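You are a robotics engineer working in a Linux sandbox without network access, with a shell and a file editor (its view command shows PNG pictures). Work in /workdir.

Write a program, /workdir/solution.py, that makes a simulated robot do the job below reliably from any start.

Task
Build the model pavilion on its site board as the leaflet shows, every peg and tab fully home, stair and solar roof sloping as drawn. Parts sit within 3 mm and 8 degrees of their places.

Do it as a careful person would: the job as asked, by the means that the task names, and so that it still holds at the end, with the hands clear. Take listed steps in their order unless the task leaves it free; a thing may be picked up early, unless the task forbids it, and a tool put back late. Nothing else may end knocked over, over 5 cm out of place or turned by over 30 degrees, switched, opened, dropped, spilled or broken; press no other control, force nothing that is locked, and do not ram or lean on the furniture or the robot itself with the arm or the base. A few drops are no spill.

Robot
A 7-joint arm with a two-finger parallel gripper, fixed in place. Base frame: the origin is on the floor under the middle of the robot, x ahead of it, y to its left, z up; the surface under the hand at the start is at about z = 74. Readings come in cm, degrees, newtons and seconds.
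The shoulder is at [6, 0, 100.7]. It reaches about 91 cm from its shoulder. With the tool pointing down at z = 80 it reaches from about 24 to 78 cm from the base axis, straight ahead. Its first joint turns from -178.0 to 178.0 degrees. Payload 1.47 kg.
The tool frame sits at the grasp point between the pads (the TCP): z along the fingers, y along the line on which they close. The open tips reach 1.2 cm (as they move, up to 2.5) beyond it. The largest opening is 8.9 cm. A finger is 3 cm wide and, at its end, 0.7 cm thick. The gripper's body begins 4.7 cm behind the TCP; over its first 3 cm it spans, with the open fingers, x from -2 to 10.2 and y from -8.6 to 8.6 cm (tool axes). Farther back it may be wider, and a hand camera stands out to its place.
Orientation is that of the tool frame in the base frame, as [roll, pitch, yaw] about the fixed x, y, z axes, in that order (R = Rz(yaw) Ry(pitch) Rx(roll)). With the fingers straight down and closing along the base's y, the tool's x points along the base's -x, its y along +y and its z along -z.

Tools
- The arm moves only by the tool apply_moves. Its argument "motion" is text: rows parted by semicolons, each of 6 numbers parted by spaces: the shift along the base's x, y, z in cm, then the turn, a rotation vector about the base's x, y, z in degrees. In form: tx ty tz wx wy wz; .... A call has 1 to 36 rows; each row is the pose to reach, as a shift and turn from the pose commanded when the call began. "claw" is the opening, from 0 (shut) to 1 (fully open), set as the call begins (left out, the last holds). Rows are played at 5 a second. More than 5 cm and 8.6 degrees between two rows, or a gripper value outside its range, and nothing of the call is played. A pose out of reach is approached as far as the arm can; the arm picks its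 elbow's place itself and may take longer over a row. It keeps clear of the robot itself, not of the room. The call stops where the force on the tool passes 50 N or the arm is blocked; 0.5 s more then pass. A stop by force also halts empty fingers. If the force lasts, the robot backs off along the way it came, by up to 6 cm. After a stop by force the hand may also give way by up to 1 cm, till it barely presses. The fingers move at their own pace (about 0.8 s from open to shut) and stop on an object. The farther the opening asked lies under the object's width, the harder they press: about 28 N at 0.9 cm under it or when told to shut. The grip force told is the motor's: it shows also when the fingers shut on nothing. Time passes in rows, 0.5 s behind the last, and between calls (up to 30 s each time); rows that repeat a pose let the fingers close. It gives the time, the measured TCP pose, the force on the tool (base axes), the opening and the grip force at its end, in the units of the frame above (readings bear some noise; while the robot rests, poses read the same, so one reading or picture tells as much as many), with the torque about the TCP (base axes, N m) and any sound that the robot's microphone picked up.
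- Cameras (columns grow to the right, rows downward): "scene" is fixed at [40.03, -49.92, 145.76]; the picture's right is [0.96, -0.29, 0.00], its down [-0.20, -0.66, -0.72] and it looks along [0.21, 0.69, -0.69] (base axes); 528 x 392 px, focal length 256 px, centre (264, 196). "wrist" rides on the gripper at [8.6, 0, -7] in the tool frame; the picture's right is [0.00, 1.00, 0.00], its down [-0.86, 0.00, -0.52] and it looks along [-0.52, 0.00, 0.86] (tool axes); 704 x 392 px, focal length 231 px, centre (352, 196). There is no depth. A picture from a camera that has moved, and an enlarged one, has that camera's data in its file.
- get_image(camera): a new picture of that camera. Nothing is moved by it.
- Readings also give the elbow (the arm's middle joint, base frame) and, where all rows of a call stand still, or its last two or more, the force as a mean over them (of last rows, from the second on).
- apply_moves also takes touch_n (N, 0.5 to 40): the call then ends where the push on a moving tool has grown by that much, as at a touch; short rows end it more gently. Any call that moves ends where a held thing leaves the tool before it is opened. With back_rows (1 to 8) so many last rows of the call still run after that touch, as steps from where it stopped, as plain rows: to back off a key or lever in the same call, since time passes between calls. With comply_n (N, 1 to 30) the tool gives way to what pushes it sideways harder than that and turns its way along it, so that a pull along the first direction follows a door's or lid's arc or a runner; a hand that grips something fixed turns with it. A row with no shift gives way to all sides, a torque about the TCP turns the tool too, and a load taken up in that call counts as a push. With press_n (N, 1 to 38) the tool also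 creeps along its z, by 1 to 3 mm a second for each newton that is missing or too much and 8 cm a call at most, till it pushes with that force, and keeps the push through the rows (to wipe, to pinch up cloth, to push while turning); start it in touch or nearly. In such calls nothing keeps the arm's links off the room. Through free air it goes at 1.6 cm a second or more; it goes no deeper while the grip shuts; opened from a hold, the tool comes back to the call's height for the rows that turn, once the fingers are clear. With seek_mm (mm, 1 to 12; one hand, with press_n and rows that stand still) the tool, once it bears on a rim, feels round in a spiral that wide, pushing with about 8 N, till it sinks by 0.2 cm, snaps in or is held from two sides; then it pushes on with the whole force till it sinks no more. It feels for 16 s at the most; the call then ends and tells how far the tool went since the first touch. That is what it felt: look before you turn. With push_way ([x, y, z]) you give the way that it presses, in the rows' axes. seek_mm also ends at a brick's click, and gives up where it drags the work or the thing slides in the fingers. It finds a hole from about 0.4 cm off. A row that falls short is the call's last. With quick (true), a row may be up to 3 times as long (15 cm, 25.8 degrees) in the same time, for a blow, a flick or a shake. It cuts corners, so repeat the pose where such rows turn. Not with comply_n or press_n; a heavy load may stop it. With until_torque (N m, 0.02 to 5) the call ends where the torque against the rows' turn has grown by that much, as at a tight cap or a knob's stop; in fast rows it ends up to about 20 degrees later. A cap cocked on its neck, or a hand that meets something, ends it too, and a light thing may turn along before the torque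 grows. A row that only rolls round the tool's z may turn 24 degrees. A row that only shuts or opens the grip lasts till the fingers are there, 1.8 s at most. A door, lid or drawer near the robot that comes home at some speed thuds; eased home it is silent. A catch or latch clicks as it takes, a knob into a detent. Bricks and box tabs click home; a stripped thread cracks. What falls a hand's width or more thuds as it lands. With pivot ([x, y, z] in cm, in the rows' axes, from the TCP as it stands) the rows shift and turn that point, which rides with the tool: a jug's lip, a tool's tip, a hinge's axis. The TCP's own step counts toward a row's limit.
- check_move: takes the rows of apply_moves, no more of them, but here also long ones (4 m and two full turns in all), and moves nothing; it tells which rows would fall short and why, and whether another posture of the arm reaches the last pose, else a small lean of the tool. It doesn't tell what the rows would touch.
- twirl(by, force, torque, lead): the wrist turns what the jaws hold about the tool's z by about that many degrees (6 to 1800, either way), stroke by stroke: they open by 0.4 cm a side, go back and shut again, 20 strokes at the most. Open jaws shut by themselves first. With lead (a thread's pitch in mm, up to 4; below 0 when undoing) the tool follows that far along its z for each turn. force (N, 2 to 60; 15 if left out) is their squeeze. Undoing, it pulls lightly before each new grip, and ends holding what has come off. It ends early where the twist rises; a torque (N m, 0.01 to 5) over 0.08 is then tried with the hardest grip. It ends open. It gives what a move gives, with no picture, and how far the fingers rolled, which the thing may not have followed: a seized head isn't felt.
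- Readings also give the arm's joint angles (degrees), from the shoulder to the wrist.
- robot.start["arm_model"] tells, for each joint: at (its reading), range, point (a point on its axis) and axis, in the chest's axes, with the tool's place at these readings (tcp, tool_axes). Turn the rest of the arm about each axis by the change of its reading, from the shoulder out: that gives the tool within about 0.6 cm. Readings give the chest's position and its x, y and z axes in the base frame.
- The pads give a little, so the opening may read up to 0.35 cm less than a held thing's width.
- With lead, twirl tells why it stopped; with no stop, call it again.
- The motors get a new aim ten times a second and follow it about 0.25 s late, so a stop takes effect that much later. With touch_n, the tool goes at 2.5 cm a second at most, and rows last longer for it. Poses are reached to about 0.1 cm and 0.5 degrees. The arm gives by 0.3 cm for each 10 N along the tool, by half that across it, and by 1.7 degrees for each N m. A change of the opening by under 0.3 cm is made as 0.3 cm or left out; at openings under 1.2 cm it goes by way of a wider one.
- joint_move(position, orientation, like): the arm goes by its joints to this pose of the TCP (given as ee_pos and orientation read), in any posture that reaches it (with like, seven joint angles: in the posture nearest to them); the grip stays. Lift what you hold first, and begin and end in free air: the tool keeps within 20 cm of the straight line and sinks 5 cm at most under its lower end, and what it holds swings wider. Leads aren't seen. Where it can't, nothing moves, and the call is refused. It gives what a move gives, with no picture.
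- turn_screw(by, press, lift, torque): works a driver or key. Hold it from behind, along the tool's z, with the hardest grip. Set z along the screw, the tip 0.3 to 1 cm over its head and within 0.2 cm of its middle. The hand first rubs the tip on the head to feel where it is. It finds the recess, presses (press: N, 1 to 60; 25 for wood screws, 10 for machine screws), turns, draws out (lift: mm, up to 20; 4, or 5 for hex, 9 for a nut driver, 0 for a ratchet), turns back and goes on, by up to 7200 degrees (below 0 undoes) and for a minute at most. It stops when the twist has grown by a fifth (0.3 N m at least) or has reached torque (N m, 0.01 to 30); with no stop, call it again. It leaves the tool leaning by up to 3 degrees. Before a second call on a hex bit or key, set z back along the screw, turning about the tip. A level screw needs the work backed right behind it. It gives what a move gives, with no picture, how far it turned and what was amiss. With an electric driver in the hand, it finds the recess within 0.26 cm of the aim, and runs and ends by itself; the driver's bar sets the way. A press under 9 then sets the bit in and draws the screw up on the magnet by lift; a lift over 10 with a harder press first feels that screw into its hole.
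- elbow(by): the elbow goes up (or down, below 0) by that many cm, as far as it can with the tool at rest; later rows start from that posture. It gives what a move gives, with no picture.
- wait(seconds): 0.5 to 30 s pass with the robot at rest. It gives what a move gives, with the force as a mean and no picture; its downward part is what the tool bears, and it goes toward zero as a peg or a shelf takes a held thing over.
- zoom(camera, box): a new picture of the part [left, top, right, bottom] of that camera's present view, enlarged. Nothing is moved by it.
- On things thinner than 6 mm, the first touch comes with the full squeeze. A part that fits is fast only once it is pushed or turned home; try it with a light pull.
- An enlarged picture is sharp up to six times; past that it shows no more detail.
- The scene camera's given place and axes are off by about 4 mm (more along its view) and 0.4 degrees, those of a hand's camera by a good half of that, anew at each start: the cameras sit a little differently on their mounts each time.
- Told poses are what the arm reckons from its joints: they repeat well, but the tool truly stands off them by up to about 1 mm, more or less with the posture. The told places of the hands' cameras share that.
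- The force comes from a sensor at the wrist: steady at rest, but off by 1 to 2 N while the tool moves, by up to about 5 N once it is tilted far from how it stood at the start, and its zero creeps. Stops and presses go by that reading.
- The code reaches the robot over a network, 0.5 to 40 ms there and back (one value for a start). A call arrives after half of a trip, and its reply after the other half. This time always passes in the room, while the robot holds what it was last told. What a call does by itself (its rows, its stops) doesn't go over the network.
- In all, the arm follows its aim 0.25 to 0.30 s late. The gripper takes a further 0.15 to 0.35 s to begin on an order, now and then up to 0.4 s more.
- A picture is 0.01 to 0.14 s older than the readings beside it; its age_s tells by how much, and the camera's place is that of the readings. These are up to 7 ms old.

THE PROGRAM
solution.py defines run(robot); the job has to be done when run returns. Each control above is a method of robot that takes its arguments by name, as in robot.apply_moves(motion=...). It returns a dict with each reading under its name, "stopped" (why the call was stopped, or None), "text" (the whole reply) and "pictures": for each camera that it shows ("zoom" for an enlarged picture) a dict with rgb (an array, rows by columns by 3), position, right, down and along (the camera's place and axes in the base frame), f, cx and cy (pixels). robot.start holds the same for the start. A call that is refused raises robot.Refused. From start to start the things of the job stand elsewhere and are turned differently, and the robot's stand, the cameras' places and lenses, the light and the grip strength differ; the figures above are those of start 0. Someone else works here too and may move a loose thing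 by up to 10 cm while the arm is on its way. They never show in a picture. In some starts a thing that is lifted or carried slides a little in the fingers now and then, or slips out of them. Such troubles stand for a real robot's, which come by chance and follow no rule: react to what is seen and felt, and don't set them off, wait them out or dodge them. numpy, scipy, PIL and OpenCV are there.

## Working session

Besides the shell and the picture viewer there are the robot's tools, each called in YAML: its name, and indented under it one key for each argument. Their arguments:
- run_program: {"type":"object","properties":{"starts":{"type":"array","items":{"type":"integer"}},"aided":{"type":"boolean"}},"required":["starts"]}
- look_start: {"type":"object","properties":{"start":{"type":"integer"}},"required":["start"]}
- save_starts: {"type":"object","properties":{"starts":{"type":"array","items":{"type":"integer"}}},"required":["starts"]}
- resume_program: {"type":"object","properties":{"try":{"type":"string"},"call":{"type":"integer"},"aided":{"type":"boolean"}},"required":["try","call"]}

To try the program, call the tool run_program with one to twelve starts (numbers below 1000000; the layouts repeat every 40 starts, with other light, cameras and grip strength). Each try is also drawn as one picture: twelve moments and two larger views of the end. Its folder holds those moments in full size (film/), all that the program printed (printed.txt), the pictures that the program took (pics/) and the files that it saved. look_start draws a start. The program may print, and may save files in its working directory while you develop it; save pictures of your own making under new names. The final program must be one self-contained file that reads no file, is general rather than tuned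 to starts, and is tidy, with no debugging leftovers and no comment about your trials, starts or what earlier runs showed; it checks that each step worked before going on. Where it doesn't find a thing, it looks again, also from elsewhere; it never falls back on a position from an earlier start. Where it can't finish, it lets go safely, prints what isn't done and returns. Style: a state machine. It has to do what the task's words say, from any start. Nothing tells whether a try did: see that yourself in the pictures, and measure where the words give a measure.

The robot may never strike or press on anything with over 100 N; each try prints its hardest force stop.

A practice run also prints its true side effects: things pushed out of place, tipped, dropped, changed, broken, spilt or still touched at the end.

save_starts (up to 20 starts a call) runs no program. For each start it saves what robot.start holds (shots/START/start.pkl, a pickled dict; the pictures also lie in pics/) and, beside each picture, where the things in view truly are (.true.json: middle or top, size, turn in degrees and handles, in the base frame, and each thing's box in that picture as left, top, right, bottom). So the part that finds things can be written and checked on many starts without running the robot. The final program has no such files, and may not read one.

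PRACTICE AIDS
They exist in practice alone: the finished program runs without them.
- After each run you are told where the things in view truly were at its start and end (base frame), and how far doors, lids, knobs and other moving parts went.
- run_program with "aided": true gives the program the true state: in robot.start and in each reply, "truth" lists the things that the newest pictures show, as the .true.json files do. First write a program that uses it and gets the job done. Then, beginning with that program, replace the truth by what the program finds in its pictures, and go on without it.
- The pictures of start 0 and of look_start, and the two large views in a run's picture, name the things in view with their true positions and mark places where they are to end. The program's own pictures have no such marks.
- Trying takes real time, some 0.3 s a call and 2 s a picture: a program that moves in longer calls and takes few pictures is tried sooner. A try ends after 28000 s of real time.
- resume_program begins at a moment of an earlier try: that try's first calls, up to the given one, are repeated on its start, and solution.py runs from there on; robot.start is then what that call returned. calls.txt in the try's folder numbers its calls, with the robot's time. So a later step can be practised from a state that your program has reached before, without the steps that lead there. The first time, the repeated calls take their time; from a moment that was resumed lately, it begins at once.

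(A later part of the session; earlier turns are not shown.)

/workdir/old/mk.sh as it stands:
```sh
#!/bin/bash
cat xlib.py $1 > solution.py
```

```bash
cd /workdir && wc -l src/*.py && cat mk.sh sm.sh lg.sh cl.sh && ls && ls runs 2>/dev/null | tail
```

```text
    19 src/0_head.py
   204 src/a_geo.py
   201 src/b_kit.py
   159 src/c_arm.py
   315 src/d_see.py
   254 src/e_find.py
   243 src/f_plan.py
   207 src/g_scene.py
   418 src/h_build.py
  2020 total
#!/bin/bash
# usage: mk.sh [stop step] [run dir] [snapshot call]     (no arguments: the final program)
if [ -z "$1" ]; then cat src/*.py > solution.py; exit; fi
cat src/*.py exp/dbg.py > solution.py
echo "STOP=$1" >> solution.py
if [ -z "$2" ]; then echo "RESUME=None" >> solution.py; else python3 - "$2" "$3" "$4" >> solution.py <<'PY'
import pickle,sys,base64
S=pickle.load(open(f'runs/{sys.argv[1]}/dbg.pkl','rb'))['snaps']
n,name,step,blob=[s for s in S.values() if s[0]==int(sys.argv[2]) and (not sys.argv[3] or s[1]==sys.argv[3])][0]
print('RESUME=',(n,name,base64.b64encode(blob).decode()))
PY
fi
#!/bin/bash
# sm.sh run step-from step-to [width]: the log of some steps, without calls and good fits
awk -v a=$2 -v b=$3 '/^\[/{s=$3} s>=a&&s<=b' runs/$1*/log.txt | grep -v '^   #' | grep -v '^\[\(approach\|pick\|carry\|align\|release\|check\|insert\)' | grep -v 'fit\[.*sup=\(0.[89]\|1.0\)' | grep -v 'verify\[.*sup 0.[789].*off \[0.[01]' | grep -v 'gone\[find_parts' | sed 's/  */ /g; s/\[ /[/g; s/ \]/]/g; s/stopped in row//; s/; the commanded pose is//' | cut -c1-${4:-165}
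#!/bin/bash
# lg.sh run from-call to-call [width]: the log between two calls, without the calls
awk -v a=${2:-0} -v b=${3:-99999} '/^   #/{n=substr($1,2)+0} /^\[/{n=$5+0} n>=a&&n<=b' runs/$1*/log.txt | grep -v '^   #' | grep -v '^\[\(approach\|pick\|carry\|align\|release\|check\|insert\)' | sed 's/  */ /g; s/\[ /[/g; s/ \]/]/g' | cut -c1-${4:-150}
#!/bin/bash
# cl.sh run from-call to-call: the calls
awk -v a=$2 -v b=$3 '/^   #/{n=substr($1,2)+0; if(n>=a&&n<=b)print}' runs/$1*/log.txt | sed 's/  */ /g; s/apply_moves//; s/the force on the tool changed.*/touch/; s/stopped in //' | cut -c1-230
cl.sh
dev.py
exp
lg.sh
log.txt
mk.sh
mont.py
old
pics
runs
shots
sm.sh
solution.py
src
start0
tmp
020_start4
020_start5
021_start0
021_start13
021_start2
021_start8
022_start3
022_start6
022_start7
022_start9
```

```bash
cd /workdir && cat src/0_head.py src/a_geo.py src/b_kit.py
```

```text
"""Builds the model pavilion of the leaflet on its site board.

Every part is a solid model that is found by its colour and measured by fitting its edges in pictures
of the hand's camera. A state machine then takes the parts in the leaflet's order: look, plan a grasp
that also suits the seat, pick, measure the part in the fingers, measure the seat, insert by touch,
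let go and check. Lengths are in cm, angles in degrees unless said otherwise.
"""
import itertools
from collections import Counter
from dataclasses import dataclass
from functools import cached_property, lru_cache, reduce

import cv2
import numpy as np
from scipy.ndimage import gaussian_filter1d, maximum_filter1d
from scipy.optimize import least_squares
from scipy.spatial import ConvexHull
from scipy.spatial.transform import Rotation

# ---------------------------------------------------------------- poses
X, Y, Z = np.eye(3)


def unit(v):
    return np.asarray(v, float) / max(np.linalg.norm(v), 1e-12)


def turn(axis, degrees):
    return Rotation.from_rotvec(unit(axis) * np.radians(degrees)).as_matrix()


def pose(p=(0, 0, 0), R=None):
    T = np.eye(4)
    T[:3, 3] = p
    if R is not None:
        T[:3, :3] = R
    return T


def level(x, y, z, yaw=0.0):
    return pose((x, y, z), turn(Z, yaw))


def inv(T):
    return pose(-T[:3, :3].T @ T[:3, 3], T[:3, :3].T)


def apply(T, points):
    return np.asarray(points, float) @ T[:3, :3].T + T[:3, 3]


def shifted(T, by):
    return pose(T[:3, 3] + by, T[:3, :3])


def rotvec(R):
    return Rotation.from_matrix(R).as_rotvec()


def nudged(T, d):
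    """T shifted by d[:3] and turned about its own origin by d[3:] (radians), in the outer axes."""
    return pose(T[:3, 3] + d[:3], Rotation.from_rotvec(d[3:]).as_matrix() @ T[:3, :3])


def offset(T, T0):
    """The nudge that takes T0 to T."""
    return np.r_[T[:3, 3] - T0[:3, 3], rotvec(T[:3, :3] @ T0[:3, :3].T)]


def swung(a, b):
    """The least turn that takes the direction a to b."""
    axis = np.cross(a, b)
    return turn(axis if np.linalg.norm(axis) > 1e-9 else X, angle_between(a, b))


def angle_between(a, b):
    return np.degrees(np.arctan2(np.linalg.norm(np.cross(a, b)), np.dot(a, b)))


def yaw_of(T):
    return np.degrees(np.arctan2(T[1, 0] - T[0, 1], T[0, 0] + T[1, 1]))


def tilt_of(T):
    return np.degrees(np.arccos(np.clip(T[2, 2], -1, 1)))


def wrap(degrees, period=360.0):
    return (degrees + period / 2) % period - period / 2


# ---------------------------------------------------------------- shapes
def box(x, y, z):
    """Corners of a box; each argument is a width about zero or a (from, to) pair."""
    spans = [(-s / 2, s / 2) if np.isscalar(s) else s for s in (x, y, z)]
    return np.array(list(itertools.product(*spans)), float)


def bevelled(x, y, z, bevel):
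    corners = box(x, y, z)
    inward = np.sign(corners.mean(0) - corners) * bevel
    return np.vstack([corners + inward * (1 - axis) for axis in np.eye(3)])


def circle(r, z, x=0.0, y=0.0, n=32):
    a = np.arange(n) * 2 * np.pi / n
    r = r * (1 + np.pi ** 2 / (3 * n * n))
    return np.c_[x + r * np.cos(a), y + r * np.sin(a), np.full(n, float(z))]


def lathe(profile, x=0.0, y=0.0):
    return np.vstack([circle(r, z, x, y) for r, z in profile])


def rectangle(w, h, z, x=0.0, y=0.0):
    return np.array([[-w, -h, 0], [w, -h, 0], [w, h, 0], [-w, h, 0]]) / 2 + [x, y, z]


def upright_patch(w, z0, z1, y):
    return np.array([[-w / 2, y, z0], [w / 2, y, z0], [w / 2, y, z1], [-w / 2, y, z1]])


def along_edge(a, b, spacing):
    n = max(1, int(np.linalg.norm(b - a) / spacing))
    return a + np.outer((np.arange(n) + 0.5) / n, b - a)


class Solid:
    """A convex body of one colour."""

    def __init__(self, colour, points):
        self.hull = ConvexHull(points)
        self.colour = colour
        self.points = self.hull.points[self.hull.vertices]
        self.planes = np.unique(self.hull.equations.round(5), axis=0)

    def edges(self):
        """Both ends and both face normals of each edge."""
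        normals = self.hull.equations[:, :3]
        for face, neighbours in enumerate(self.hull.neighbors):
            for corner, other in enumerate(neighbours):
                if other > face and normals[face] @ normals[other] < 0.99999:
                    a, b = self.hull.points[np.delete(self.hull.simplices[face], corner)]
                    yield a, b, normals[face], normals[other]

    def depth(self, points):
        return -(points @ self.planes[:, :3].T + self.planes[:, 3]).max(1)

    def hides(self, points, eye, grow):
        """Which of the points the body, grown by that much, hides from the eye."""
        start = points @ self.planes[:, :3].T + self.planes[:, 3] - grow
        rate = (eye - points) @ self.planes[:, :3].T
        cross = -start / np.where(np.abs(rate) < 1e-9, 1e-9, rate)
        enter = np.where(rate <= -1e-9, cross, 0).max(1)
        leave = np.where(rate > -1e-9, cross, 1).min(1)
        return np.maximum(enter, 0) < np.minimum(leave, 1)


class Shape:
    """Convex solids with marks on them: (colour, outline, normal) of holes and painted patches."""

    def __init__(self, solids, marks=(), spacing=0.15):
        self.solids = [Solid(colour, points) for colour, points in solids]
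        self.marks = list(marks)
        self.points = np.vstack([s.points for s in self.solids])
        self.middle = (self.points.min(0) + self.points.max(0)) / 2
        self.radius = np.linalg.norm(self.points - self.middle, axis=1).max()
        self.blocks = np.array([(s.points.min(0), s.points.max(0)) for s in self.solids])
        self.palette = list(dict.fromkeys([s.colour for s in self.solids] + [m[0] for m in self.marks]))
        self.marks_on = {s: [m for m in self.marks if s is max(self.solids, key=lambda o: o.depth(m[1]).mean())]
                         for s in self.solids}
        self.spacing = spacing

    @cached_property
    def samples(self):
        """Points along all edges; the rows hold the point, its edge as a vector and the two face normals."""
        rows = []
        for solid in self.solids:
            own = np.array([(p, b - a, n1, n2) for a, b, n1, n2 in solid.edges() for p in along_edge(a, b, self.spacing)])
            for other in self.solids:
                if other is not solid:
                    own = own[other.depth(own[:, 0]) < -0.005]
            rows += list(own)
        for _, outline, normal in self.marks:
            for a, b in zip(outline, np.roll(outline, -1, 0)):
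                rows += [(p, b - a, normal, normal) for p in along_edge(a, b, min(self.spacing, 0.2))]
        return np.array(rows)

    @cached_property
    def cloud(self):
        """The corners and a thinned set of points along the edges."""
        points = np.vstack([self.points, self.samples[:, 0]])
        return points[np.unique((points / 0.3).round(), axis=0, return_index=True)[1]]

    def hides(self, points, eye, grow):
        rays = (points - eye) / np.linalg.norm(points - eye, axis=1)[:, None]
        near = np.linalg.norm(np.cross(rays, self.middle - eye), axis=1) < self.radius + 0.1
        hidden = np.zeros(len(points), bool)
        for solid in self.solids if near.any() else ():
            hidden[near] |= solid.hides(points[near], eye, grow)
        return hidden

    def outline(self, eye):
        """The samples that show as edges from the eye: silhouettes, sharp creases and marks."""
        s = self.samples
        view = eye - s[:, 0]
        view /= np.linalg.norm(view, axis=1)[:, None]
        facing = np.einsum('ni,nki->nk', view, s[:, 2:])
        bend = (s[:, 2] * s[:, 3]).sum(1)
        sharp = (bend < 0.75) | (bend > 0.999999)
        s = s[(facing[:, 0] * facing[:, 1] < 0) | (sharp & (facing.min(1) > 0.12))]
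        return s[~self.hides(s[:, 0], eye, -0.01)]

    def footings(self):
        """For each face of the hull: the way that points down when the shape lies on it, and its tipping angle."""
        volumes = [s.hull.volume for s in self.solids]
        centre = np.average([s.points.mean(0) for s in self.solids], 0, volumes)
        for plane in np.unique(ConvexHull(self.points).equations.round(4), axis=0):
            face = self.points[np.abs(self.points @ plane[:3] + plane[3]) < 0.004]
            across = np.linalg.svd(plane[None, :3])[2][1:]
            flat = cv2.convexHull(((face - centre) @ across.T).astype(np.float32))
            margin = cv2.pointPolygonTest(flat, (0.0, 0.0), True)
            yield unit(plane[:3]), np.degrees(np.arctan2(margin, -(centre @ plane[:3] + plane[3])))

# ---------------------------------------------------------------- the kit
PEG = 0.55      # length of pegs and tabs
LEAD = 0.12     # their chamfer
STOREY = 4.4
SLAB = 0.6
RACK_TOP = 1.0
BOARD_TOP = 1.8
COLUMNS = [(x, y) for y in (4.0, -4.0) for x in (-6.4, 6.4)]
WALLS = [(1.8, 4.0), (-1.8, -4.0)]
TREES = [(13.5, -7.0), (-6.0, -8.5), (5.0, -8.5)]
STAIR = (8.95, 1.2)
DOME_X, SOLAR_X, RING_TOP, DOME_TOP = -2.0, 3.5, 1.8, 2.45


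def peg(r=0.35, z=0.0, way=-1, length=PEG):
    return lathe([(r, z), (r, z + way * (length - LEAD)), (r - LEAD, z + way * length)])


def tab(w, h, z=0.0, way=-1):
    return np.vstack([rectangle(w, h, z), rectangle(w, h, z + way * (PEG - LEAD)),
                      rectangle(w - 2 * LEAD, h - 2 * LEAD, z + way * PEG)])


def hole(x, y, z=0.0):
    return 'hole', circle(0.39, z, x, y, 14), Z


def slot(w, h, x, y, z=0.0):
    return 'hole', rectangle(w + 0.09, h + 0.09, z, x, y), Z


def doors(z):
    return [('dark', upright_patch(1.24, z + 0.1, z + 2.86, side * 1.32), side * Y) for side in (1, -1)]


def solar_shape():
    slope = 0.8 / 3.6
    wedge = box(2.4, 3.6, (0, 1))
    wedge[:, 2] *= 1.3 + slope * wedge[:, 1]
    cells = [rectangle(2.12, 0.98, 1.335, 0, y) for y in (-1.09, 0, 1.09)]
    marks = [('blue', cell + np.outer(slope * cell[:, 1], Z), unit([0, -slope, 1])) for cell in cells]
    return Shape([('white', wedge), ('white', tab(1.0, 2.0))], marks, 0.1)


def end_wall_shape():
    window = circle(1.1, 0, n=24)[:, [2, 0, 1]] + [0, 0, STOREY / 2]
    solids = [box(0.6, 5.6, (0, STOREY)), tab(0.6, 2.8), tab(0.6, 2.8, STOREY, 1)]
    return Shape([('yellow', s) for s in solids], [('hole', window + side * 0.3 * X, side * X) for side in (1, -1)], 0.1)


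def board_shape():
    paving = [(-10.19, -6.19), (0.3, -6.19), (0.3, -10.69), (2.7, -10.69), (2.7, -6.19), (10.19, -6.19),
              (10.19, 6.19), (-10.19, 6.19)]
    marks = [('cream', np.c_[paving, np.zeros(8)], Z), slot(1.6, 1.6, 0, 0), slot(1.0, 2.8, *STAIR)]
    marks += [hole(*p) for p in COLUMNS + TREES] + [slot(2.8, 0.6, *p) for p in WALLS]
    return Shape([('green', box((-10.49, 15.49), (-10.69, 7.69), (-0.6, 0))),
                  ('brown', box((-10.9, 15.9), (-11.1, 8.1), (-BOARD_TOP, -0.6)))], marks, 0.4)


def floor_shape():
    marks = [hole(*p, SLAB) for p in COLUMNS] + doors(SLAB)
    marks += [slot(0.6, 2.8, x, 0, SLAB) for x in (6.4, -6.4)] + [slot(4.0, 0.6, 0, y, SLAB) for y in (4, -4)]
    return Shape([('white', box(15.6, 10.4, (0, SLAB))), ('grey', bevelled(2.6, 2.6, (0.5, 4.98), 0.08))], marks, 0.25)


def roof_shape():
    ring = lathe([(2.3, SLAB), (2.3, RING_TOP - 0.06), (2.24, RING_TOP)], DOME_X)
    marks = [('grey', circle(1.74, RING_TOP, DOME_X), Z), slot(1.0, 2.0, SOLAR_X, 0, SLAB)]
    marks += [slot(0.6, 2.8, x, 0, SLAB) for x in (6.4, -6.4)]
    return Shape([('grey', box(15.6, 10.4, (0, SLAB))), ('white', ring)], marks, 0.25)


def rack_shape(marks):
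    return Shape([('dark', box(21, 16, (-RACK_TOP, 0)))], marks, 0.4)


def tree_shape(crown):
    return Shape([('green', lathe(crown)), ('brown', lathe([(0.6, 0), (0.6, crown[0][1])])), ('brown', peg())],
                 spacing=0.1)


@dataclass(eq=False)
class Kind:
    """A kind of thing. Its frame is that of the finished model, at the face that it sits on.

    turns: how many turns about z leave it the same (0: round); flips: whether it is the same upside down.
    grips: an axis, a box whose two faces across that axis suit the pads, and how much less that grip is liked.
    """
    name: str
    shape: Shape
    colour: str
    turns: int = 1
    grips: tuple = ()
    flips: bool = False

    @cached_property
    def symmetries(self):
        """The poses in its own frame that leave it the same; for a round thing, one in every 15 degrees."""
        n = self.turns or 24
        turns = [level(0, 0, 0, 360 * i / n) for i in range(n)]
        return turns + [T @ pose((0, 0, STOREY), turn(X, 180)) for T in turns if self.flips]

    @cached_property
    def lookalikes(self):
        """The poses in its own frame in which only its main body looks the same, so that it may be mistaken."""
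        (low, high), poses = self.shape.blocks[0], [np.eye(4)]
        if self.turns and self.shape.solids[0].hull.volume > 0.5 * sum(s.hull.volume for s in self.shape.solids):
            for R in Rotation.create_group('O').as_matrix():
                T = pose((low + high) / 2, R) @ pose(-(low + high) / 2)
                if np.allclose(np.abs(R @ (high - low)), high - low, 0.15) and all(apart(self, T, P)[1] > 10 for P in poses):
                    poses.append(T)
        return poses[1:]

    @cached_property
    def rests(self):
        """The unlike ways in which it can lie on a flat top, upright first: the rotation and the tipping angle."""
        found = []
        for down, tipping in sorted(self.shape.footings(), key=lambda f: (f[0][2] > -0.999, -f[1])):
            if not self.turns:
                down = np.array([np.hypot(*down[:2]), 0, down[2]])
            alike = [S[:3, :3] @ down for S in self.symmetries]
            if tipping > 3 and all(angle_between(a, known) > 12 for a in alike for known, _ in found):
                found.append((down, tipping))
        return [(swung(down, -Z), tipping) for down, tipping in found]

    def resting(self, R, x, y, ground):
        """Its pose when it rests on the ground with that rotation and its middle over x, y."""
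        middle = R @ self.shape.middle
        return pose((x - middle[0], y - middle[1], ground - (self.shape.points @ R[2]).min()), R)


def aligned(kind, T, to):
    """Of the poses that are the same as T for this kind, the one nearest to the other pose."""
    T = max((T @ S for S in kind.symmetries), key=lambda P: np.trace(P[:3, :3].T @ to[:3, :3]))
    return T if kind.turns else pose(T[:3, 3], swung(to[:3, 2], T[:3, 2]) @ to[:3, :3])


def apart(kind, T, other):
    """How far two poses of a kind differ: its middle in cm and its turn in degrees."""
    T = aligned(kind, T, other)
    return (np.linalg.norm(apply(T, kind.shape.middle) - apply(other, kind.shape.middle)),
            np.degrees(np.linalg.norm(offset(T, other)[3:])))


CORE = Kind('lift core', Shape([('grey', bevelled(2.6, 2.6, (0, 4.38), 0.08)), ('grey', tab(1.6, 1.6))], doors(0), 0.1),
            'grey', 2, [(0, box(2.6, 2.4, (0.2, 4.3)), 0), (1, box(2.4, 2.6, (0.2, 4.3)), 0), (2, box(1.3, 1.3, (-PEG, 4.38)), 1)])
WALL = Kind('orange wall', Shape([('orange', bevelled(4.81, 0.6, (0, 4.37), 0.05)), ('orange', tab(2.8, 0.6))], (), 0.1),
            'orange', 2, [(1, box(4.6, 0.6, (0.1, 4.3)), 0.8), (0, box(4.8, 0.5, (0.1, 4.3)), 0),
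                          (2, box(2.5, 0.4, (-PEG, 4.37)), 1)])
COLUMN = Kind('column', Shape([('pale', lathe([(0.6, 0), (0.6, STOREY)])), ('white', peg()),
                               ('white', peg(z=STOREY, way=1))], spacing=0.1),
              'white', 0, [(1, box(0, 1.2, (0, STOREY)), 0), (2, box(0.3, 0.3, (-PEG, STOREY + PEG)), 1)], True)
FLOOR = Kind('upper floor', floor_shape(), 'white', 2, [(0, box(2.6, 2.4, (1, 4.9)), 0), (1, box(2.4, 2.6, (1, 4.9)), 0)])
END_WALL = Kind('yellow end wall', end_wall_shape(), 'yellow', 2,
                [(0, box(0.6, 5.4, (0, STOREY)), 0.8), (1, box(0.6, 5.6, (0, STOREY)), 0),
                 (2, box(0.4, 2.5, (-PEG, STOREY + PEG)), 1)], True)
SCREEN = Kind('window screen', Shape([('teal', box(9.0, 0.6, (0, 4.32))), ('teal', tab(4.0, 0.6))], (), 0.12), 'teal', 2,
              [(1, box(8.8, 0.6, (0.2, 4.3)), 0), (2, box(3.7, 0.6, (-PEG, 4.32)), 0.4)]
              + [(2, box(end, 0.6, (0, 4.32)), 0.4) for end in ((3.6, 4.5), (-4.5, -3.6))])
ROOF = Kind('roof', roof_shape(), 'grey', 1, [(0, box(4.6, 0, (SLAB, RING_TOP)) + DOME_X * X, 0),
                                              (1, box(0, 4.6, (SLAB, RING_TOP)) + DOME_X * X, 0.4)])
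SOLAR = Kind('solar roof', solar_shape(), 'blue', 1, [(0, box(2.4, 3.4, (0, 1.2)), 0), (1, box(2.2, 3.6, (0, 0.9)), 0.2)])
DOME = Kind('dome', Shape([('blue', lathe([(2.3, 0), (2.3, 0.85), (2.06, 1.43), (1.48, 2.12), (0.39, DOME_TOP)])),
                           ('blue', peg(1.7, length=0.64))], [hole(0, 0, DOME_TOP + 0.01)]),
            'blue', 0, [(1, box(0, 4.6, (0, 0.85)), 0)])
LANTERN = Kind('lantern', Shape([('gold', lathe([(0.65, 0), (0.65, 1.2)])), ('gold', lathe([(0.75, 1.2), (0.1, 1.9)])),
                                 ('gold', peg())], spacing=0.06), 'gold', 0, [(1, box(0, 1.5, (0.3, 1.3)), 0)])
TREADS = [box(1.78, (-2.8 + 0.7 * i, 2.8), (0.624 * i, 0.624 * (i + 1))) for i in range(8)]
STAIRS = Kind('stair', Shape([('red', s) for s in TREADS + [tab(1.0, 2.8)]], spacing=0.1), 'red', 1,
              [(1, TREADS[i], 0.15 * abs(i - 5)) for i in (4, 5, 6, 7)] + [(0, box(1.78, (0.7, 2.7), (0.2, 3.7)), 0.2)])
ROUND_TREE = Kind('round tree', tree_shape([(1.18, 2.0), (1.48, 2.75), (1.5, 3.68), (1.1, 4.62), (0.05, 5.0)]),
                  'green', 0, [(1, box(0, 3.0, (2.6, 3.7)), 0)])
POINTED_TREE = Kind('pointed tree', tree_shape([(1.2, 1.58), (1.2, 2.52), (0.82, 4.09), (0.1, 6.4)]),
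                    'green', 0, [(1, box(0, 2.4, (1.5, 2.6)), 0)])
BOARD = Kind('site board', board_shape(), 'green')
LEAFLET = Kind('leaflet', Shape([('paper', np.vstack([box(42, (0, 18), (0, 0.05)), box(42, (11.8, 11.9), (27.1, 27.2))]))],
                                spacing=1.0), 'paper')
RACK_A = Kind('rack of walls and columns',
              rack_shape([hole(x, 5.2) for x in (-7.6, -2.75, 2.15)] + [hole(x, -5.5) for x in (-7.5, -2.5, 2.5, 7.5)]
                         + [slot(1.6, 1.6, 7.0, 5.1), slot(2.8, 0.6, -6.5, 0), slot(2.8, 0.6, 0.7, 0)]), 'dark')
RACK_B = Kind('rack of screens and end walls',
              rack_shape([slot(1.0, 2.8, 1.5, 3.5), slot(1.0, 2.0, 7.0, 3.5), hole(6.0, -4.5)]
                         + [slot(0.6, 2.8, x, 3.5) for x in (-7.9, -3.4)] + [slot(4.0, 0.6, -4.5, y) for y in (-2.2, -6.2)]), 'dark')
FLAT_KINDS = (BOARD, RACK_A, RACK_B, FLOOR, ROOF)
RACKED = {RACK_A: [(WALL, -6.5, 0.0), (WALL, 0.7, 0.0)] + [(COLUMN, x, -5.5) for x in (-7.5, -2.5, 2.5, 7.5)],
          RACK_B: [(END_WALL, -7.9, 3.5), (END_WALL, -3.4, 3.5), (SCREEN, -4.5, -2.2), (SCREEN, -4.5, -6.2)]}
FLOOR_Z, ROOF_Z = STOREY, 2 * STOREY + SLAB
LEAFLET_STEPS = (       # each part, what it sits on, and its place in the board's frame
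    [(CORE, BOARD, level(0, 0, 0))]
    + [(WALL, BOARD, level(x, y, 0)) for x, y in WALLS]
    + [(COLUMN, BOARD, level(x, y, 0)) for x, y in COLUMNS]
    + [(FLOOR, BOARD, level(0, 0, FLOOR_Z))]
    + [(END_WALL, FLOOR, level(x, 0, FLOOR_Z + SLAB)) for x in (-6.4, 6.4)]
    + [(SCREEN, FLOOR, level(0, y, FLOOR_Z + SLAB)) for y in (4, -4)]
    + [(ROOF, FLOOR, level(0, 0, ROOF_Z)),
       (DOME, ROOF, level(DOME_X, 0, ROOF_Z + RING_TOP)),
       (SOLAR, ROOF, level(SOLAR_X, 0, ROOF_Z + SLAB)),
       (LANTERN, DOME, level(DOME_X, 0, ROOF_Z + RING_TOP + DOME_TOP)),
       (STAIRS, BOARD, level(*STAIR, 0))]
    + [(kind, BOARD, level(x, y, 0)) for kind, (x, y) in zip((POINTED_TREE, ROUND_TREE, ROUND_TREE), TREES)])
```

```bash
cd /workdir && cat src/c_arm.py src/d_see.py
```

```text
# ---------------------------------------------------------------- the arm
WIDEST = 8.88
ROW_SHIFT, ROW_TURN, ROWS = 4.0, 7.5, 36
DOWN = np.diag([-1.0, 1.0, -1.0])


def tip_of(opening):
    """How far the finger tips stand beyond the grasp point."""
    return float(np.interp(opening, (0, 1.28, 2.68, 4.4, 6.68, 8.88), (2.45, 2.53, 2.5, 2.4, 1.95, 1.2)))


@lru_cache(4096)
def hand_blocks(narrow, wide=None):
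    """Boxes in the tool's frame that hold the hand at all openings between the two; the pads come first."""
    wide = narrow if wide is None else wide
    inner, outer, far, near = narrow / 2, wide / 2, tip_of(narrow), tip_of(wide)
    finger = [(1.55, inner, outer + 0.7, near - 4, far), (0.9, inner + 0.7, outer + 1.35, near - 4, far - 0.8),
              (1.5, inner + 0.3, outer + 1.9, near - 5.8, far - 3.9),
              (0.7, inner + 1.5, max(outer + 4.3, 5.1), near - 9, far - 5)]
    blocks = [((-x, min(side * y0, side * y1), z0), (x, max(side * y0, side * y1), z1))
              for x, y0, y1, z0, z1 in finger for side in (1, -1)]
    blocks += [((-2.7, -5.2, -9), (2.7, 5.2, -4.6)), ((-3.9, -5.3, -19), (3.9, 5.3, -9)),
               ((7.3, -1.4, -9.8), (10.8, 1.4, -6.3)), ((3.5, -0.6, -12.5), (7.5, 0.6, -8.5)),
               ((-5.7, -2.5, -11.9), (-3, 2.5, -7.7))]
    return np.array(blocks, float)


def between(T0, T1, shift=ROW_SHIFT, degrees=ROW_TURN):
    """Poses on the straight way from T0 to T1 in steps no longer than these."""
    d = offset(T1, T0)
    n = int(np.ceil(max(np.linalg.norm(d[:3]) / shift, np.degrees(np.linalg.norm(d[3:])) / degrees, 1e-6)))
    return [nudged(T0, d * (i + 1) / n) for i in range(n)]


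class Chain:
    """The arm's joints. Postures are solved with the elbow up."""

    def __init__(self, start):
        model, chest = start['arm_model'], np.array(start['chest position'])
        self.zero = np.array(model['at'])
        self.limits = np.array(model['range']) + [3, -3]
        self.points = np.array(model['point']) + chest
        self.axes = np.array([unit(a) for a in model['axis']])
        self.tool = pose(model['tcp'] + chest, np.array(model['tool_axes']).T)
        self.shoulder = self.points[0]

    def forward(self, q):
        """The tool's pose, and a point and the direction of each joint's axis."""
        R, t, points, axes = np.eye(3), np.zeros(3), [], []
        for point, axis, angle in zip(self.points, self.axes, np.radians(q - self.zero)):
            points.append(R @ point + t)
            axes.append(R @ axis)
            R = R @ cv2.Rodrigues(axis * angle)[0]
            t = points[-1] - R @ point
        return pose(t, R) @ self.tool, np.array(points), np.array(axes)

    def bearing(self, p):
        return np.degrees(np.arctan2(p[1] - self.shoulder[1], p[0] - self.shoulder[0]))

    def solve(self, T, near=None, limited=True):
        """Joint angles that reach T, or None. limited: whether the last joint has to keep off its ends."""
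        if near is None:
            bearing = self.bearing(apply(T, (0, 0, -15)))
            near = np.array([bearing, 10, 0, 110, 0, 70, 0.0])
            relative = self.forward(near)[0][:3, :3].T @ T[:3, :3]
            near[6] = yaw_of(relative)
        q = np.array(near, float)
        q[2] = 0
        for _ in range(40):
            now, points, axes = self.forward(q)
            error = offset(T, now) * [1, 1, 1, 20, 20, 20]
            if np.linalg.norm(error) < 0.03:
                q[6] = wrap(q[6])
                return None if limited and abs(q[6]) > self.limits[6, 1] - 4 else q
            J = np.vstack([np.cross(axes, now[:3, 3] - points).T, 20 * axes.T]) * [1, 1, 0, 1, 1, 1, 1]
            step = np.degrees(J.T @ np.linalg.solve(J @ J.T + 0.5 * np.eye(6), error))
            q += step * min(1, 20 / np.abs(step).max())
            q[:6] = np.clip(q[:6], self.limits[:6, 0], self.limits[:6, 1])
        return None


class Slipped(Exception):
    """The part has left its place between the pads."""


class Arm:
    """The robot's controls, with poses as matrices.

    Rows count from the commanded pose, which the arm reaches only to the nearest step of about a millimetre.
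    So that pose is tracked as the aim, and the readings only correct it by and by.
    """

    def __init__(self, robot):
        self.robot = robot
        self.chain = Chain(robot.start)
        self.reading = robot.start
        self.aim = self.T
        self.held = 0.0     # the width of what the fingers should hold

    @property
    def T(self):
        R = Rotation.from_euler('xyz', self.reading['orientation'], degrees=True).as_matrix()
        return pose(self.reading['ee_pos'], R)

    @property
    def q(self):
        return np.array(self.reading['joint angles'], float)

    @property
    def opening(self):
        return float(self.reading['width'])

    def note(self, reading, aim=None):
        """Takes in a reply; aim: the pose that the call commanded, if it is known."""
        self.reading = reading
        d = np.full(6, np.inf) if aim is None or reading['stopped'] else offset(self.T, aim)
        self.aim = nudged(aim, 0.2 * d) if np.linalg.norm(d[:3]) < 0.25 and np.linalg.norm(d[3:]) < 0.02 else self.T
        if self.held and abs(self.opening - self.held) > 0.35:
            raise Slipped
        return reading['stopped']

    def rows(self, poses):
        shifts = [offset(T, self.aim) for T in poses]
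        return '; '.join(' '.join(f'{v:.4f}' for v in np.r_[d[:3], np.degrees(d[3:])]) for d in shifts)

    def follow(self, poses, opening=None, **options):
        """Plays the poses as rows and returns why the arm stopped early, or None."""
        if opening is not None:
            options['claw'] = float(np.clip(opening / WIDEST, 0, 1))
        while poses:
            turned = np.cumsum([np.linalg.norm(offset(b, a)[3:]) for a, b in zip([self.aim] + poses, poses)])
            n = min(ROWS, int((turned < 2.9).sum()))
            if self.note(self.robot.apply_moves(motion=self.rows(poses[:n]), **options), poses[n - 1]):
                return self.reading['stopped']
            poses = poses[n:]
        return None

    def line(self, T, step=ROW_SHIFT, rest=0, **options):
        return self.follow(between(self.aim, T, step) + [T] * rest, **options)

    def rise(self, by, step=1.0):
        return self.line(shifted(self.aim, by * Z), step, rest=1)

    def grip(self, opening):
        return self.follow([self.aim], opening)

    def at(self, T):
        d = offset(self.T, T)
        return np.linalg.norm(d[:3]) < 0.6 and np.linalg.norm(d[3:]) < 0.05

    def swing(self, T, q):
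        """Goes by the joints to T in the posture q; False if the robot refuses."""
        angles = Rotation.from_matrix(T[:3, :3]).as_euler('xyz', degrees=True)
        try:
            self.note(self.robot.joint_move(position=T[:3, 3].tolist(), orientation=angles.tolist(), like=q.tolist()))
        except self.robot.Refused:
            return False
        return True

# ---------------------------------------------------------------- pictures
TABLE_RGB = np.array([180.0, 160.0, 125.0])
WARM = (-70, 150)
COLOURS = {     # ranges of hue, saturation and value, once the picture is balanced on the table
    'table': [((26, 52), (0.22, 0.48), (0.35, 2))],
    'cream': [((25, 70), (0.11, 0.27), (0.58, 2))],
    'white': [(WARM, (-1, 0.21), (0.55, 2))],
    'pale': [(WARM, (-1, 0.24), (0.3, 2))],
    'paper': [(WARM, (-1, 0.19), (0.5, 2))],
    'grey': [(WARM, (-1, 0.17), (0.3, 0.68)), (WARM, (-1, 0.3), (0.12, 0.5))],
    'dark': [(WARM, (-1, 0.22), (0.1, 0.5))],
    'red': [((-20, 9), (0.5, 2), (0.15, 2))],
    'orange': [((9, 27), (0.6, 2), (0.2, 2))],
    'brown': [((15, 42), (0.4, 0.8), (0.1, 0.52))],
    'gold': [((29, 52), (0.52, 2), (0.25, 2))],
    'yellow': [((30, 55), (0.56, 2), (0.25, 2))],
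    'green': [((65, 150), (0.28, 2), (0.1, 2))],
    'teal': [((150, 200), (0.2, 2), (0.12, 2))],
    'blue': [((200, 275), (0.09, 2), (0.12, 2))],
}
SOFTNESS = (5.0, 0.06, 0.08)
SWELL = 0.02    # by about this much a thing may look larger or smaller all round than its model


@dataclass(eq=False)
class Thing:
    """A thing at a pose. edges: how many points of its edges the last fit looked for; support: the share it found."""
    kind: Kind
    T: np.ndarray
    support: float = 0.0
    edges: float = 0.0

    @property
    def middle(self):
        return apply(self.T, self.kind.shape.middle)


def hsv_of(rgb):
    hsv = cv2.cvtColor(rgb.astype(np.float32) / 255, cv2.COLOR_RGB2HSV)
    hsv[..., 0] = np.where(hsv[..., 1] < 0.09, 40, wrap(hsv[..., 0] - 120) + 120)
    return hsv


def likeness(hsv, colour):
    """From 0 to 1: how well each pixel suits the colour."""
    inside = [np.minimum.reduce([np.minimum(hsv[..., i] - low, high - hsv[..., i]) / SOFTNESS[i]
                                 for i, (low, high) in enumerate(ranges)]) for ranges in COLOURS[colour]]
    return np.clip(np.maximum.reduce(inside) + 0.5, 0, 1).astype(np.float32)


def faces_of(thing, eye):
    """The thing's coloured patches in the order of painting: the colour and points that span each."""
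    shape, local = thing.kind.shape, apply(inv(thing.T), eye)
    solids = sorted(shape.solids, key=lambda s: -np.linalg.norm(np.clip(local, s.points.min(0), s.points.max(0)) - local))
    patches = []
    for solid in solids:
        patches.append((solid.colour, solid.points, True))
        patches += [(colour, outline, False) for colour, outline, normal in shape.marks_on[solid]
                    if normal @ (local - outline[0]) > 0]
    return [(colour, apply(thing.T, points), convex) for colour, points, convex in patches]


def paint(thing, eye, project, size):
    """A picture of the thing in which each pixel holds its colour's number in the thing's palette, from 1."""
    canvas = np.zeros(size[::-1], np.uint8)
    for colour, points, convex in faces_of(thing, eye):
        corners = np.clip((project(points) - 0.5) * 8, -1e6, 1e6).astype(np.int32)
        cv2.fillPoly(canvas, [cv2.convexHull(corners) if convex else corners], thing.kind.shape.palette.index(colour) + 1, shift=3)
    return canvas


def grown(mask, by):
    return cv2.dilate(mask.astype(np.uint8), cv2.getStructuringElement(cv2.MORPH_ELLIPSE, (2 * by + 1,) * 2)) > 0


def bridged(mask, gap):
    """The mask with gaps of up to that many pixels filled."""
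    near = cv2.distanceTransform((~mask).astype(np.uint8), cv2.DIST_L2, 5) < gap / 2
    return cv2.distanceTransform(near.astype(np.uint8), cv2.DIST_L2, 5) > gap / 2


def camera_of(raw):
    return pose(raw['position'], Rotation.from_matrix(np.c_[raw['right'], raw['down'], raw['along']]).as_matrix())


class Picture:
    """A picture of the hand's camera. mount: the camera's true pose in the frame that the robot tells for it."""

    def __init__(self, raw, tool, opening, mount):
        self.told = camera_of(raw)
        self.T = self.told @ mount
        self.f, self.centre = raw['f'], np.array([raw['cx'], raw['cy']])
        self.rgb = np.clip(raw['rgb'], 0, 255).astype(np.uint8)
        self.size = self.rgb.shape[1::-1]
        self.tool, self.opening = tool, opening
        self.claims = {}

    def remount(self, mount):
        self.T = self.told @ mount
        self.claims.clear()

    @property
    def eye(self):
        return self.T[:3, 3]

    def project(self, points, camera=None):
        local = apply(inv(self.T if camera is None else camera), points)
        return self.f * local[..., :2] / np.maximum(local[..., 2:], 0.3) + self.centre

    def shows(self, points, border=0):
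        uv = self.project(points)
        return ((uv > border) & (uv < np.array(self.size) - border)).all(-1)

    def scale(self, point):
        """Pixels to a cm at that point."""
        return self.f / max((point - self.eye) @ self.T[:3, 2], 1.0)

    def cast(self, uv, z):
        """Where the pixel's ray meets that height."""
        ray = self.T[:3, :3] @ np.r_[(np.asarray(uv) - self.centre) / self.f, 1]
        return self.eye + ray * (z - self.eye[2]) / min(ray[2], -0.05)

    def flatten(self, image, corner, cell, size):
        """The image as it falls on a level grid with that first corner, cell and size."""
        grid = corner + np.insert(np.dstack(np.meshgrid(*map(np.arange, size))) + 0.5, 2, 0, axis=2) * cell
        uv = (self.project(grid) - 0.5).astype(np.float32)
        return cv2.remap(image, uv[..., 0], uv[..., 1], cv2.INTER_LINEAR)

    @cached_property
    def fingers(self):
        return [Solid('black', apply(self.tool, box(*block.T))) for block in hand_blocks(self.opening)[:9]]

    @cached_property
    def unhidden(self):
        """The pixels that the hand leaves free."""
        canvas = np.zeros(self.size[::-1], np.uint8)
        for solid in self.fingers:
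            cv2.fillConvexPoly(canvas, cv2.convexHull(self.project(solid.points).astype(np.int32)), 1)
        return ~grown(canvas, int(self.f / 50))

    @cached_property
    def colours(self):
        rgb = cv2.GaussianBlur(self.rgb.astype(np.float32), (0, 0), 0.8)
        sample = rgb[::4, ::4]
        wood = sample[likeness(hsv_of(sample), 'table') > 0.6]
        if len(wood) > sample[..., 0].size / 25:
            rgb = rgb * TABLE_RGB / np.median(wood, 0)
        hsv = hsv_of(rgb)
        return {colour: (255 * likeness(hsv, colour)).astype(np.uint8) for colour in COLOURS}

    def map(self, colour):
        return self.colours.get(colour, np.zeros(self.size[::-1], np.uint8)) / np.float32(255)

    @cached_property
    def tones(self):
        """The picture on a scale that shows dark edges as well as bright ones."""
        return np.sqrt(self.rgb + np.float32(10)) * 16

    @cached_property
    def edges(self):
        """The pixels on sharp edges, which soft shadows don't have."""
        fine, coarse = (np.linalg.norm(np.gradient(cv2.GaussianBlur(self.tones, (0, 0), blur), axis=(0, 1)), axis=(0, 3))
                        for blur in (1.0, 3.0))
        return fine - coarse > 1.2 + 2 * np.median(fine)

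    def claim(self, thing):
        """Two masks: the pixels whose colour the thing accounts for, and those where it may show edges."""
        key = (thing.kind, thing.T.tobytes())
        if key not in self.claims:
            masks = np.zeros((2, *self.size[::-1]), bool)
            if self.shows(apply(thing.T, thing.kind.shape.cloud)).any():
                canvas = paint(thing, self.eye, self.project, self.size)
                slack = int(np.clip(0.3 * self.scale(thing.middle), 2, 8))
                for number, colour in enumerate(thing.kind.shape.palette, 1):
                    area = grown(canvas == number, slack)
                    masks[0] |= area if colour in ('paper', 'hole') else area & grown(self.map(colour) > 0.3, 1)
                    masks[1] |= area & grown(canvas != number, slack) if thing.kind in FLAT_KINDS else area
                if thing.kind in FLAT_KINDS:
                    lines = apply(thing.T, thing.kind.shape.outline(apply(inv(thing.T), self.eye))[:, 0])
                    dots = np.zeros(self.size, bool)
                    dots[tuple(self.project(lines[self.shows(lines)]).astype(int).T)] = True
                    masks[1] |= grown(dots.T, slack)
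            self.claims[key] = np.packbits(masks, axis=2)
        return np.unpackbits(self.claims[key], axis=2, count=self.size[0]) > 0


def mosaic(whole, quarters):
    """One picture of twice the size from enlarged quarters, each brought to the whole picture's exposure."""
    h, w = whole['rgb'].shape[:2]
    parts = [whole['rgb'][y:y + h // 2, x:x + w // 2] for y in (0, h // 2) for x in (0, w // 2)]
    tiles = [cv2.resize(q['rgb'], (w, h)) * (part.mean((0, 1)) / q['rgb'].mean((0, 1))) for q, part in zip(quarters, parts)]
    rgb = np.vstack([np.hstack(tiles[:2]), np.hstack(tiles[2:])])
    return dict(whole, rgb=rgb, f=2 * whole['f'], cx=2 * whole['cx'], cy=2 * whole['cy'])


# ---------------------------------------------------------------- fitting edges
class Trace:
    """The edges that a thing should show in a picture, and the picture's contrast across each of them."""

    def __init__(self, thing, picture, others, reach):
        samples = thing.kind.shape.outline(apply(inv(thing.T), picture.eye)) @ thing.T[:3, :3].T
        points = samples[:, 0] + thing.T[:3, 3]
        keep = picture.shows(points, 6)
        for solid in picture.fingers:
            keep &= ~solid.hides(points, picture.eye, 0.06)
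        for other in others:
            keep[keep] = ~other.kind.shape.hides(apply(inv(other.T), points[keep]), apply(inv(other.T), picture.eye), -0.08)
        self.picture, self.points = picture, points[keep]
        self.outward = 0.7 * (samples[keep, 2] + samples[keep, 3])
        self.scale = picture.scale(thing.middle)
        self.uv = picture.project(self.points)
        edges = np.linalg.norm(samples[keep, 1], axis=1)
        along = picture.project(self.points + 0.01 * samples[keep, 1] / edges[:, None]) - self.uv
        length = np.linalg.norm(along, axis=1) + 1e-9
        along /= length[:, None]
        self.weight = np.minimum(length / (0.01 * self.scale), 1)
        self.trust = self.weight * np.minimum(np.sqrt(8 * thing.kind.shape.spacing / edges), 1)   # a long edge errs as one
        self.across = along[:, ::-1] * [-1, 1]
        self.step = max(0.5, self.scale / 80)
        n = int(np.clip(reach * self.scale / self.step, 6, 120)) + 4
        self.shifts = np.arange(-n, n + 1) * self.step
        self.contrast = np.zeros((len(self.points), len(self.shifts)))
        if len(self.points):
            line = self.uv[:, None] + self.across[:, None] * self.shifts[:, None] - 0.5
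            strips = [(line + along[:, None] * self.step * k).astype(np.float32) for k in (-3, 0, 3)]
            tones = sum(cv2.remap(picture.tones, s[..., 0], s[..., 1], cv2.INTER_LINEAR, None, cv2.BORDER_REPLICATE)
                        for s in strips) / 3
            self.contrast = 2 * np.linalg.norm(gaussian_filter1d(tones, 1.8, axis=1, order=1), axis=2)

    def slopes(self, frame):
        """Pixels by which each edge moves for small shifts and turns of the thing in that frame, and as it swells."""
        arms = self.points - frame[:3, 3]
        moves = [np.broadcast_to(a, arms.shape) for a in frame[:3, :3].T] + [np.cross(a, arms) for a in frame[:3, :3].T]
        return np.stack([((self.picture.project(self.points + 1e-3 * m) - self.uv) * self.across).sum(1) / 1e-3
                         for m in moves + [self.outward]], 1)

    def peaks(self):
        """Where the contrast peaks, how clearly: from 0 to 1."""
        c = self.contrast
        return np.where((c >= np.roll(c, 1, 1)) & (c > np.roll(c, -1, 1)), np.clip((c - 1.2) / (c + 3), 0, 1), 0)

    def nearest(self, width):
        """For each edge: the shift in pixels to the clearest peak within about that many cm, and its clearness."""
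        peaks = self.peaks()
        near = np.exp(-0.5 * (self.shifts / max(width * self.scale, 1.2)) ** 2)
        rows = np.arange(len(peaks))
        k = np.clip((peaks * near).argmax(1), 1, len(self.shifts) - 2)
        before, top, after = (self.contrast[rows, k + i] for i in (-1, 0, 1))
        fine = np.clip(0.5 * (before - after) / np.minimum(before - 2 * top + after, -1e-9), -1, 1)
        return self.shifts[k] + fine * self.step, peaks[rows, k]

    @property
    def tolerance(self):
        return max(0.7, 0.025 * self.scale)


def moved(T, frame, d):
    return frame @ nudged(np.eye(4), d) @ inv(frame) @ T


def hunt(traces, frame, spread, centre):
    """The small move that lays most edges on peaks, by a random search that narrows down."""
    rng = np.random.default_rng(0)
    slopes = [t.slopes(frame)[:, :6] / t.step for t in traces]
    peaks = [t.peaks() * t.trust[:, None] for t in traces]
    mean, cover = np.zeros(6), np.diag(spread ** 2)
    for round_ in range(7):
        tries = np.vstack([mean, rng.multivariate_normal(mean, cover, 400)])
        score = np.zeros(len(tries))
        for trace, J, peak in zip(traces, slopes, peaks):
            scatter = np.sqrt(np.mean(np.einsum('ni,ij,nj->n', J, cover, J)))
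            blur = max(0.3 * scatter, trace.tolerance / trace.step)
            ridge = gaussian_filter1d(maximum_filter1d(peak, int(1.5 * blur) * 2 + 1, axis=1), 0.6 * blur, axis=1)
            index = np.clip(np.rint(J @ tries.T).astype(int) + peak.shape[1] // 2, 0, peak.shape[1] - 1)
            score += np.take_along_axis(ridge, index, 1).sum(0)
        score = score / sum(t.trust.sum() for t in traces) - 0.004 * (((tries - centre) / spread) ** 2).sum(1)
        best = tries[np.argsort(-score)[:24]]
        mean, cover = best[:8].mean(0), 1.2 * np.cov(best.T) + np.diag(spread ** 2) * 0.05 / 2 ** round_
    return mean


def fit(thing, pictures, others, spread, frame=None):
    """A copy of the thing with its pose fitted to the edges in the pictures.

    spread: how far off the pose may be, in cm along and degrees about the axes of the frame.
    """
    frame = pose(thing.middle) if frame is None else frame
    spread = np.r_[spread[:3], np.radians(spread[3:])]
    reach = 2.5 * max(spread[:3].max(), spread[3:].max() * thing.kind.shape.radius)
    others = [o for o in others if o is not thing]
    d = np.zeros(6)
    for width in (None, None, 0.08, 0.05, 0.04):
        now = Thing(thing.kind, moved(thing.T, frame, d))
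        here = shifted(frame, frame[:3, :3] @ d[:3])
        traces = [Trace(now, p, others, 3 * width if width else reach) for p in pictures]
        traces = [t for t in traces if len(t.points) > 8]
        if not traces:
            return Thing(thing.kind, thing.T)
        if width is None:
            d += hunt(traces, here, spread, -d)
            continue
        J = np.vstack([t.slopes(here) / t.tolerance for t in traces])
        found = [t.nearest(width) for t in traces]
        error = np.concatenate([shift / t.tolerance for t, (shift, _) in zip(traces, found)])
        trust = np.concatenate([t.trust for t in traces])
        clear = np.concatenate([np.minimum(2 * clearness, 1) for _, clearness in found])
        step, prior = np.zeros(7), np.r_[spread, SWELL] ** -2
        for _ in range(8):
            w = 0.5 * trust * clear / (1 + (error - J @ step) ** 2 / 2) ** 2
            step = np.linalg.solve(J.T @ (J * w[:, None]) + np.diag(prior), J.T @ (w * error) - np.r_[d, 0] * prior)
        d += step[:6]
    weight = np.concatenate([t.weight for t in traces])
    support = np.average(clear * (np.abs(error - J @ step) < 1.5), weights=weight)
    return Thing(thing.kind, moved(thing.T, frame, d), float(support), float(weight.sum()))
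```

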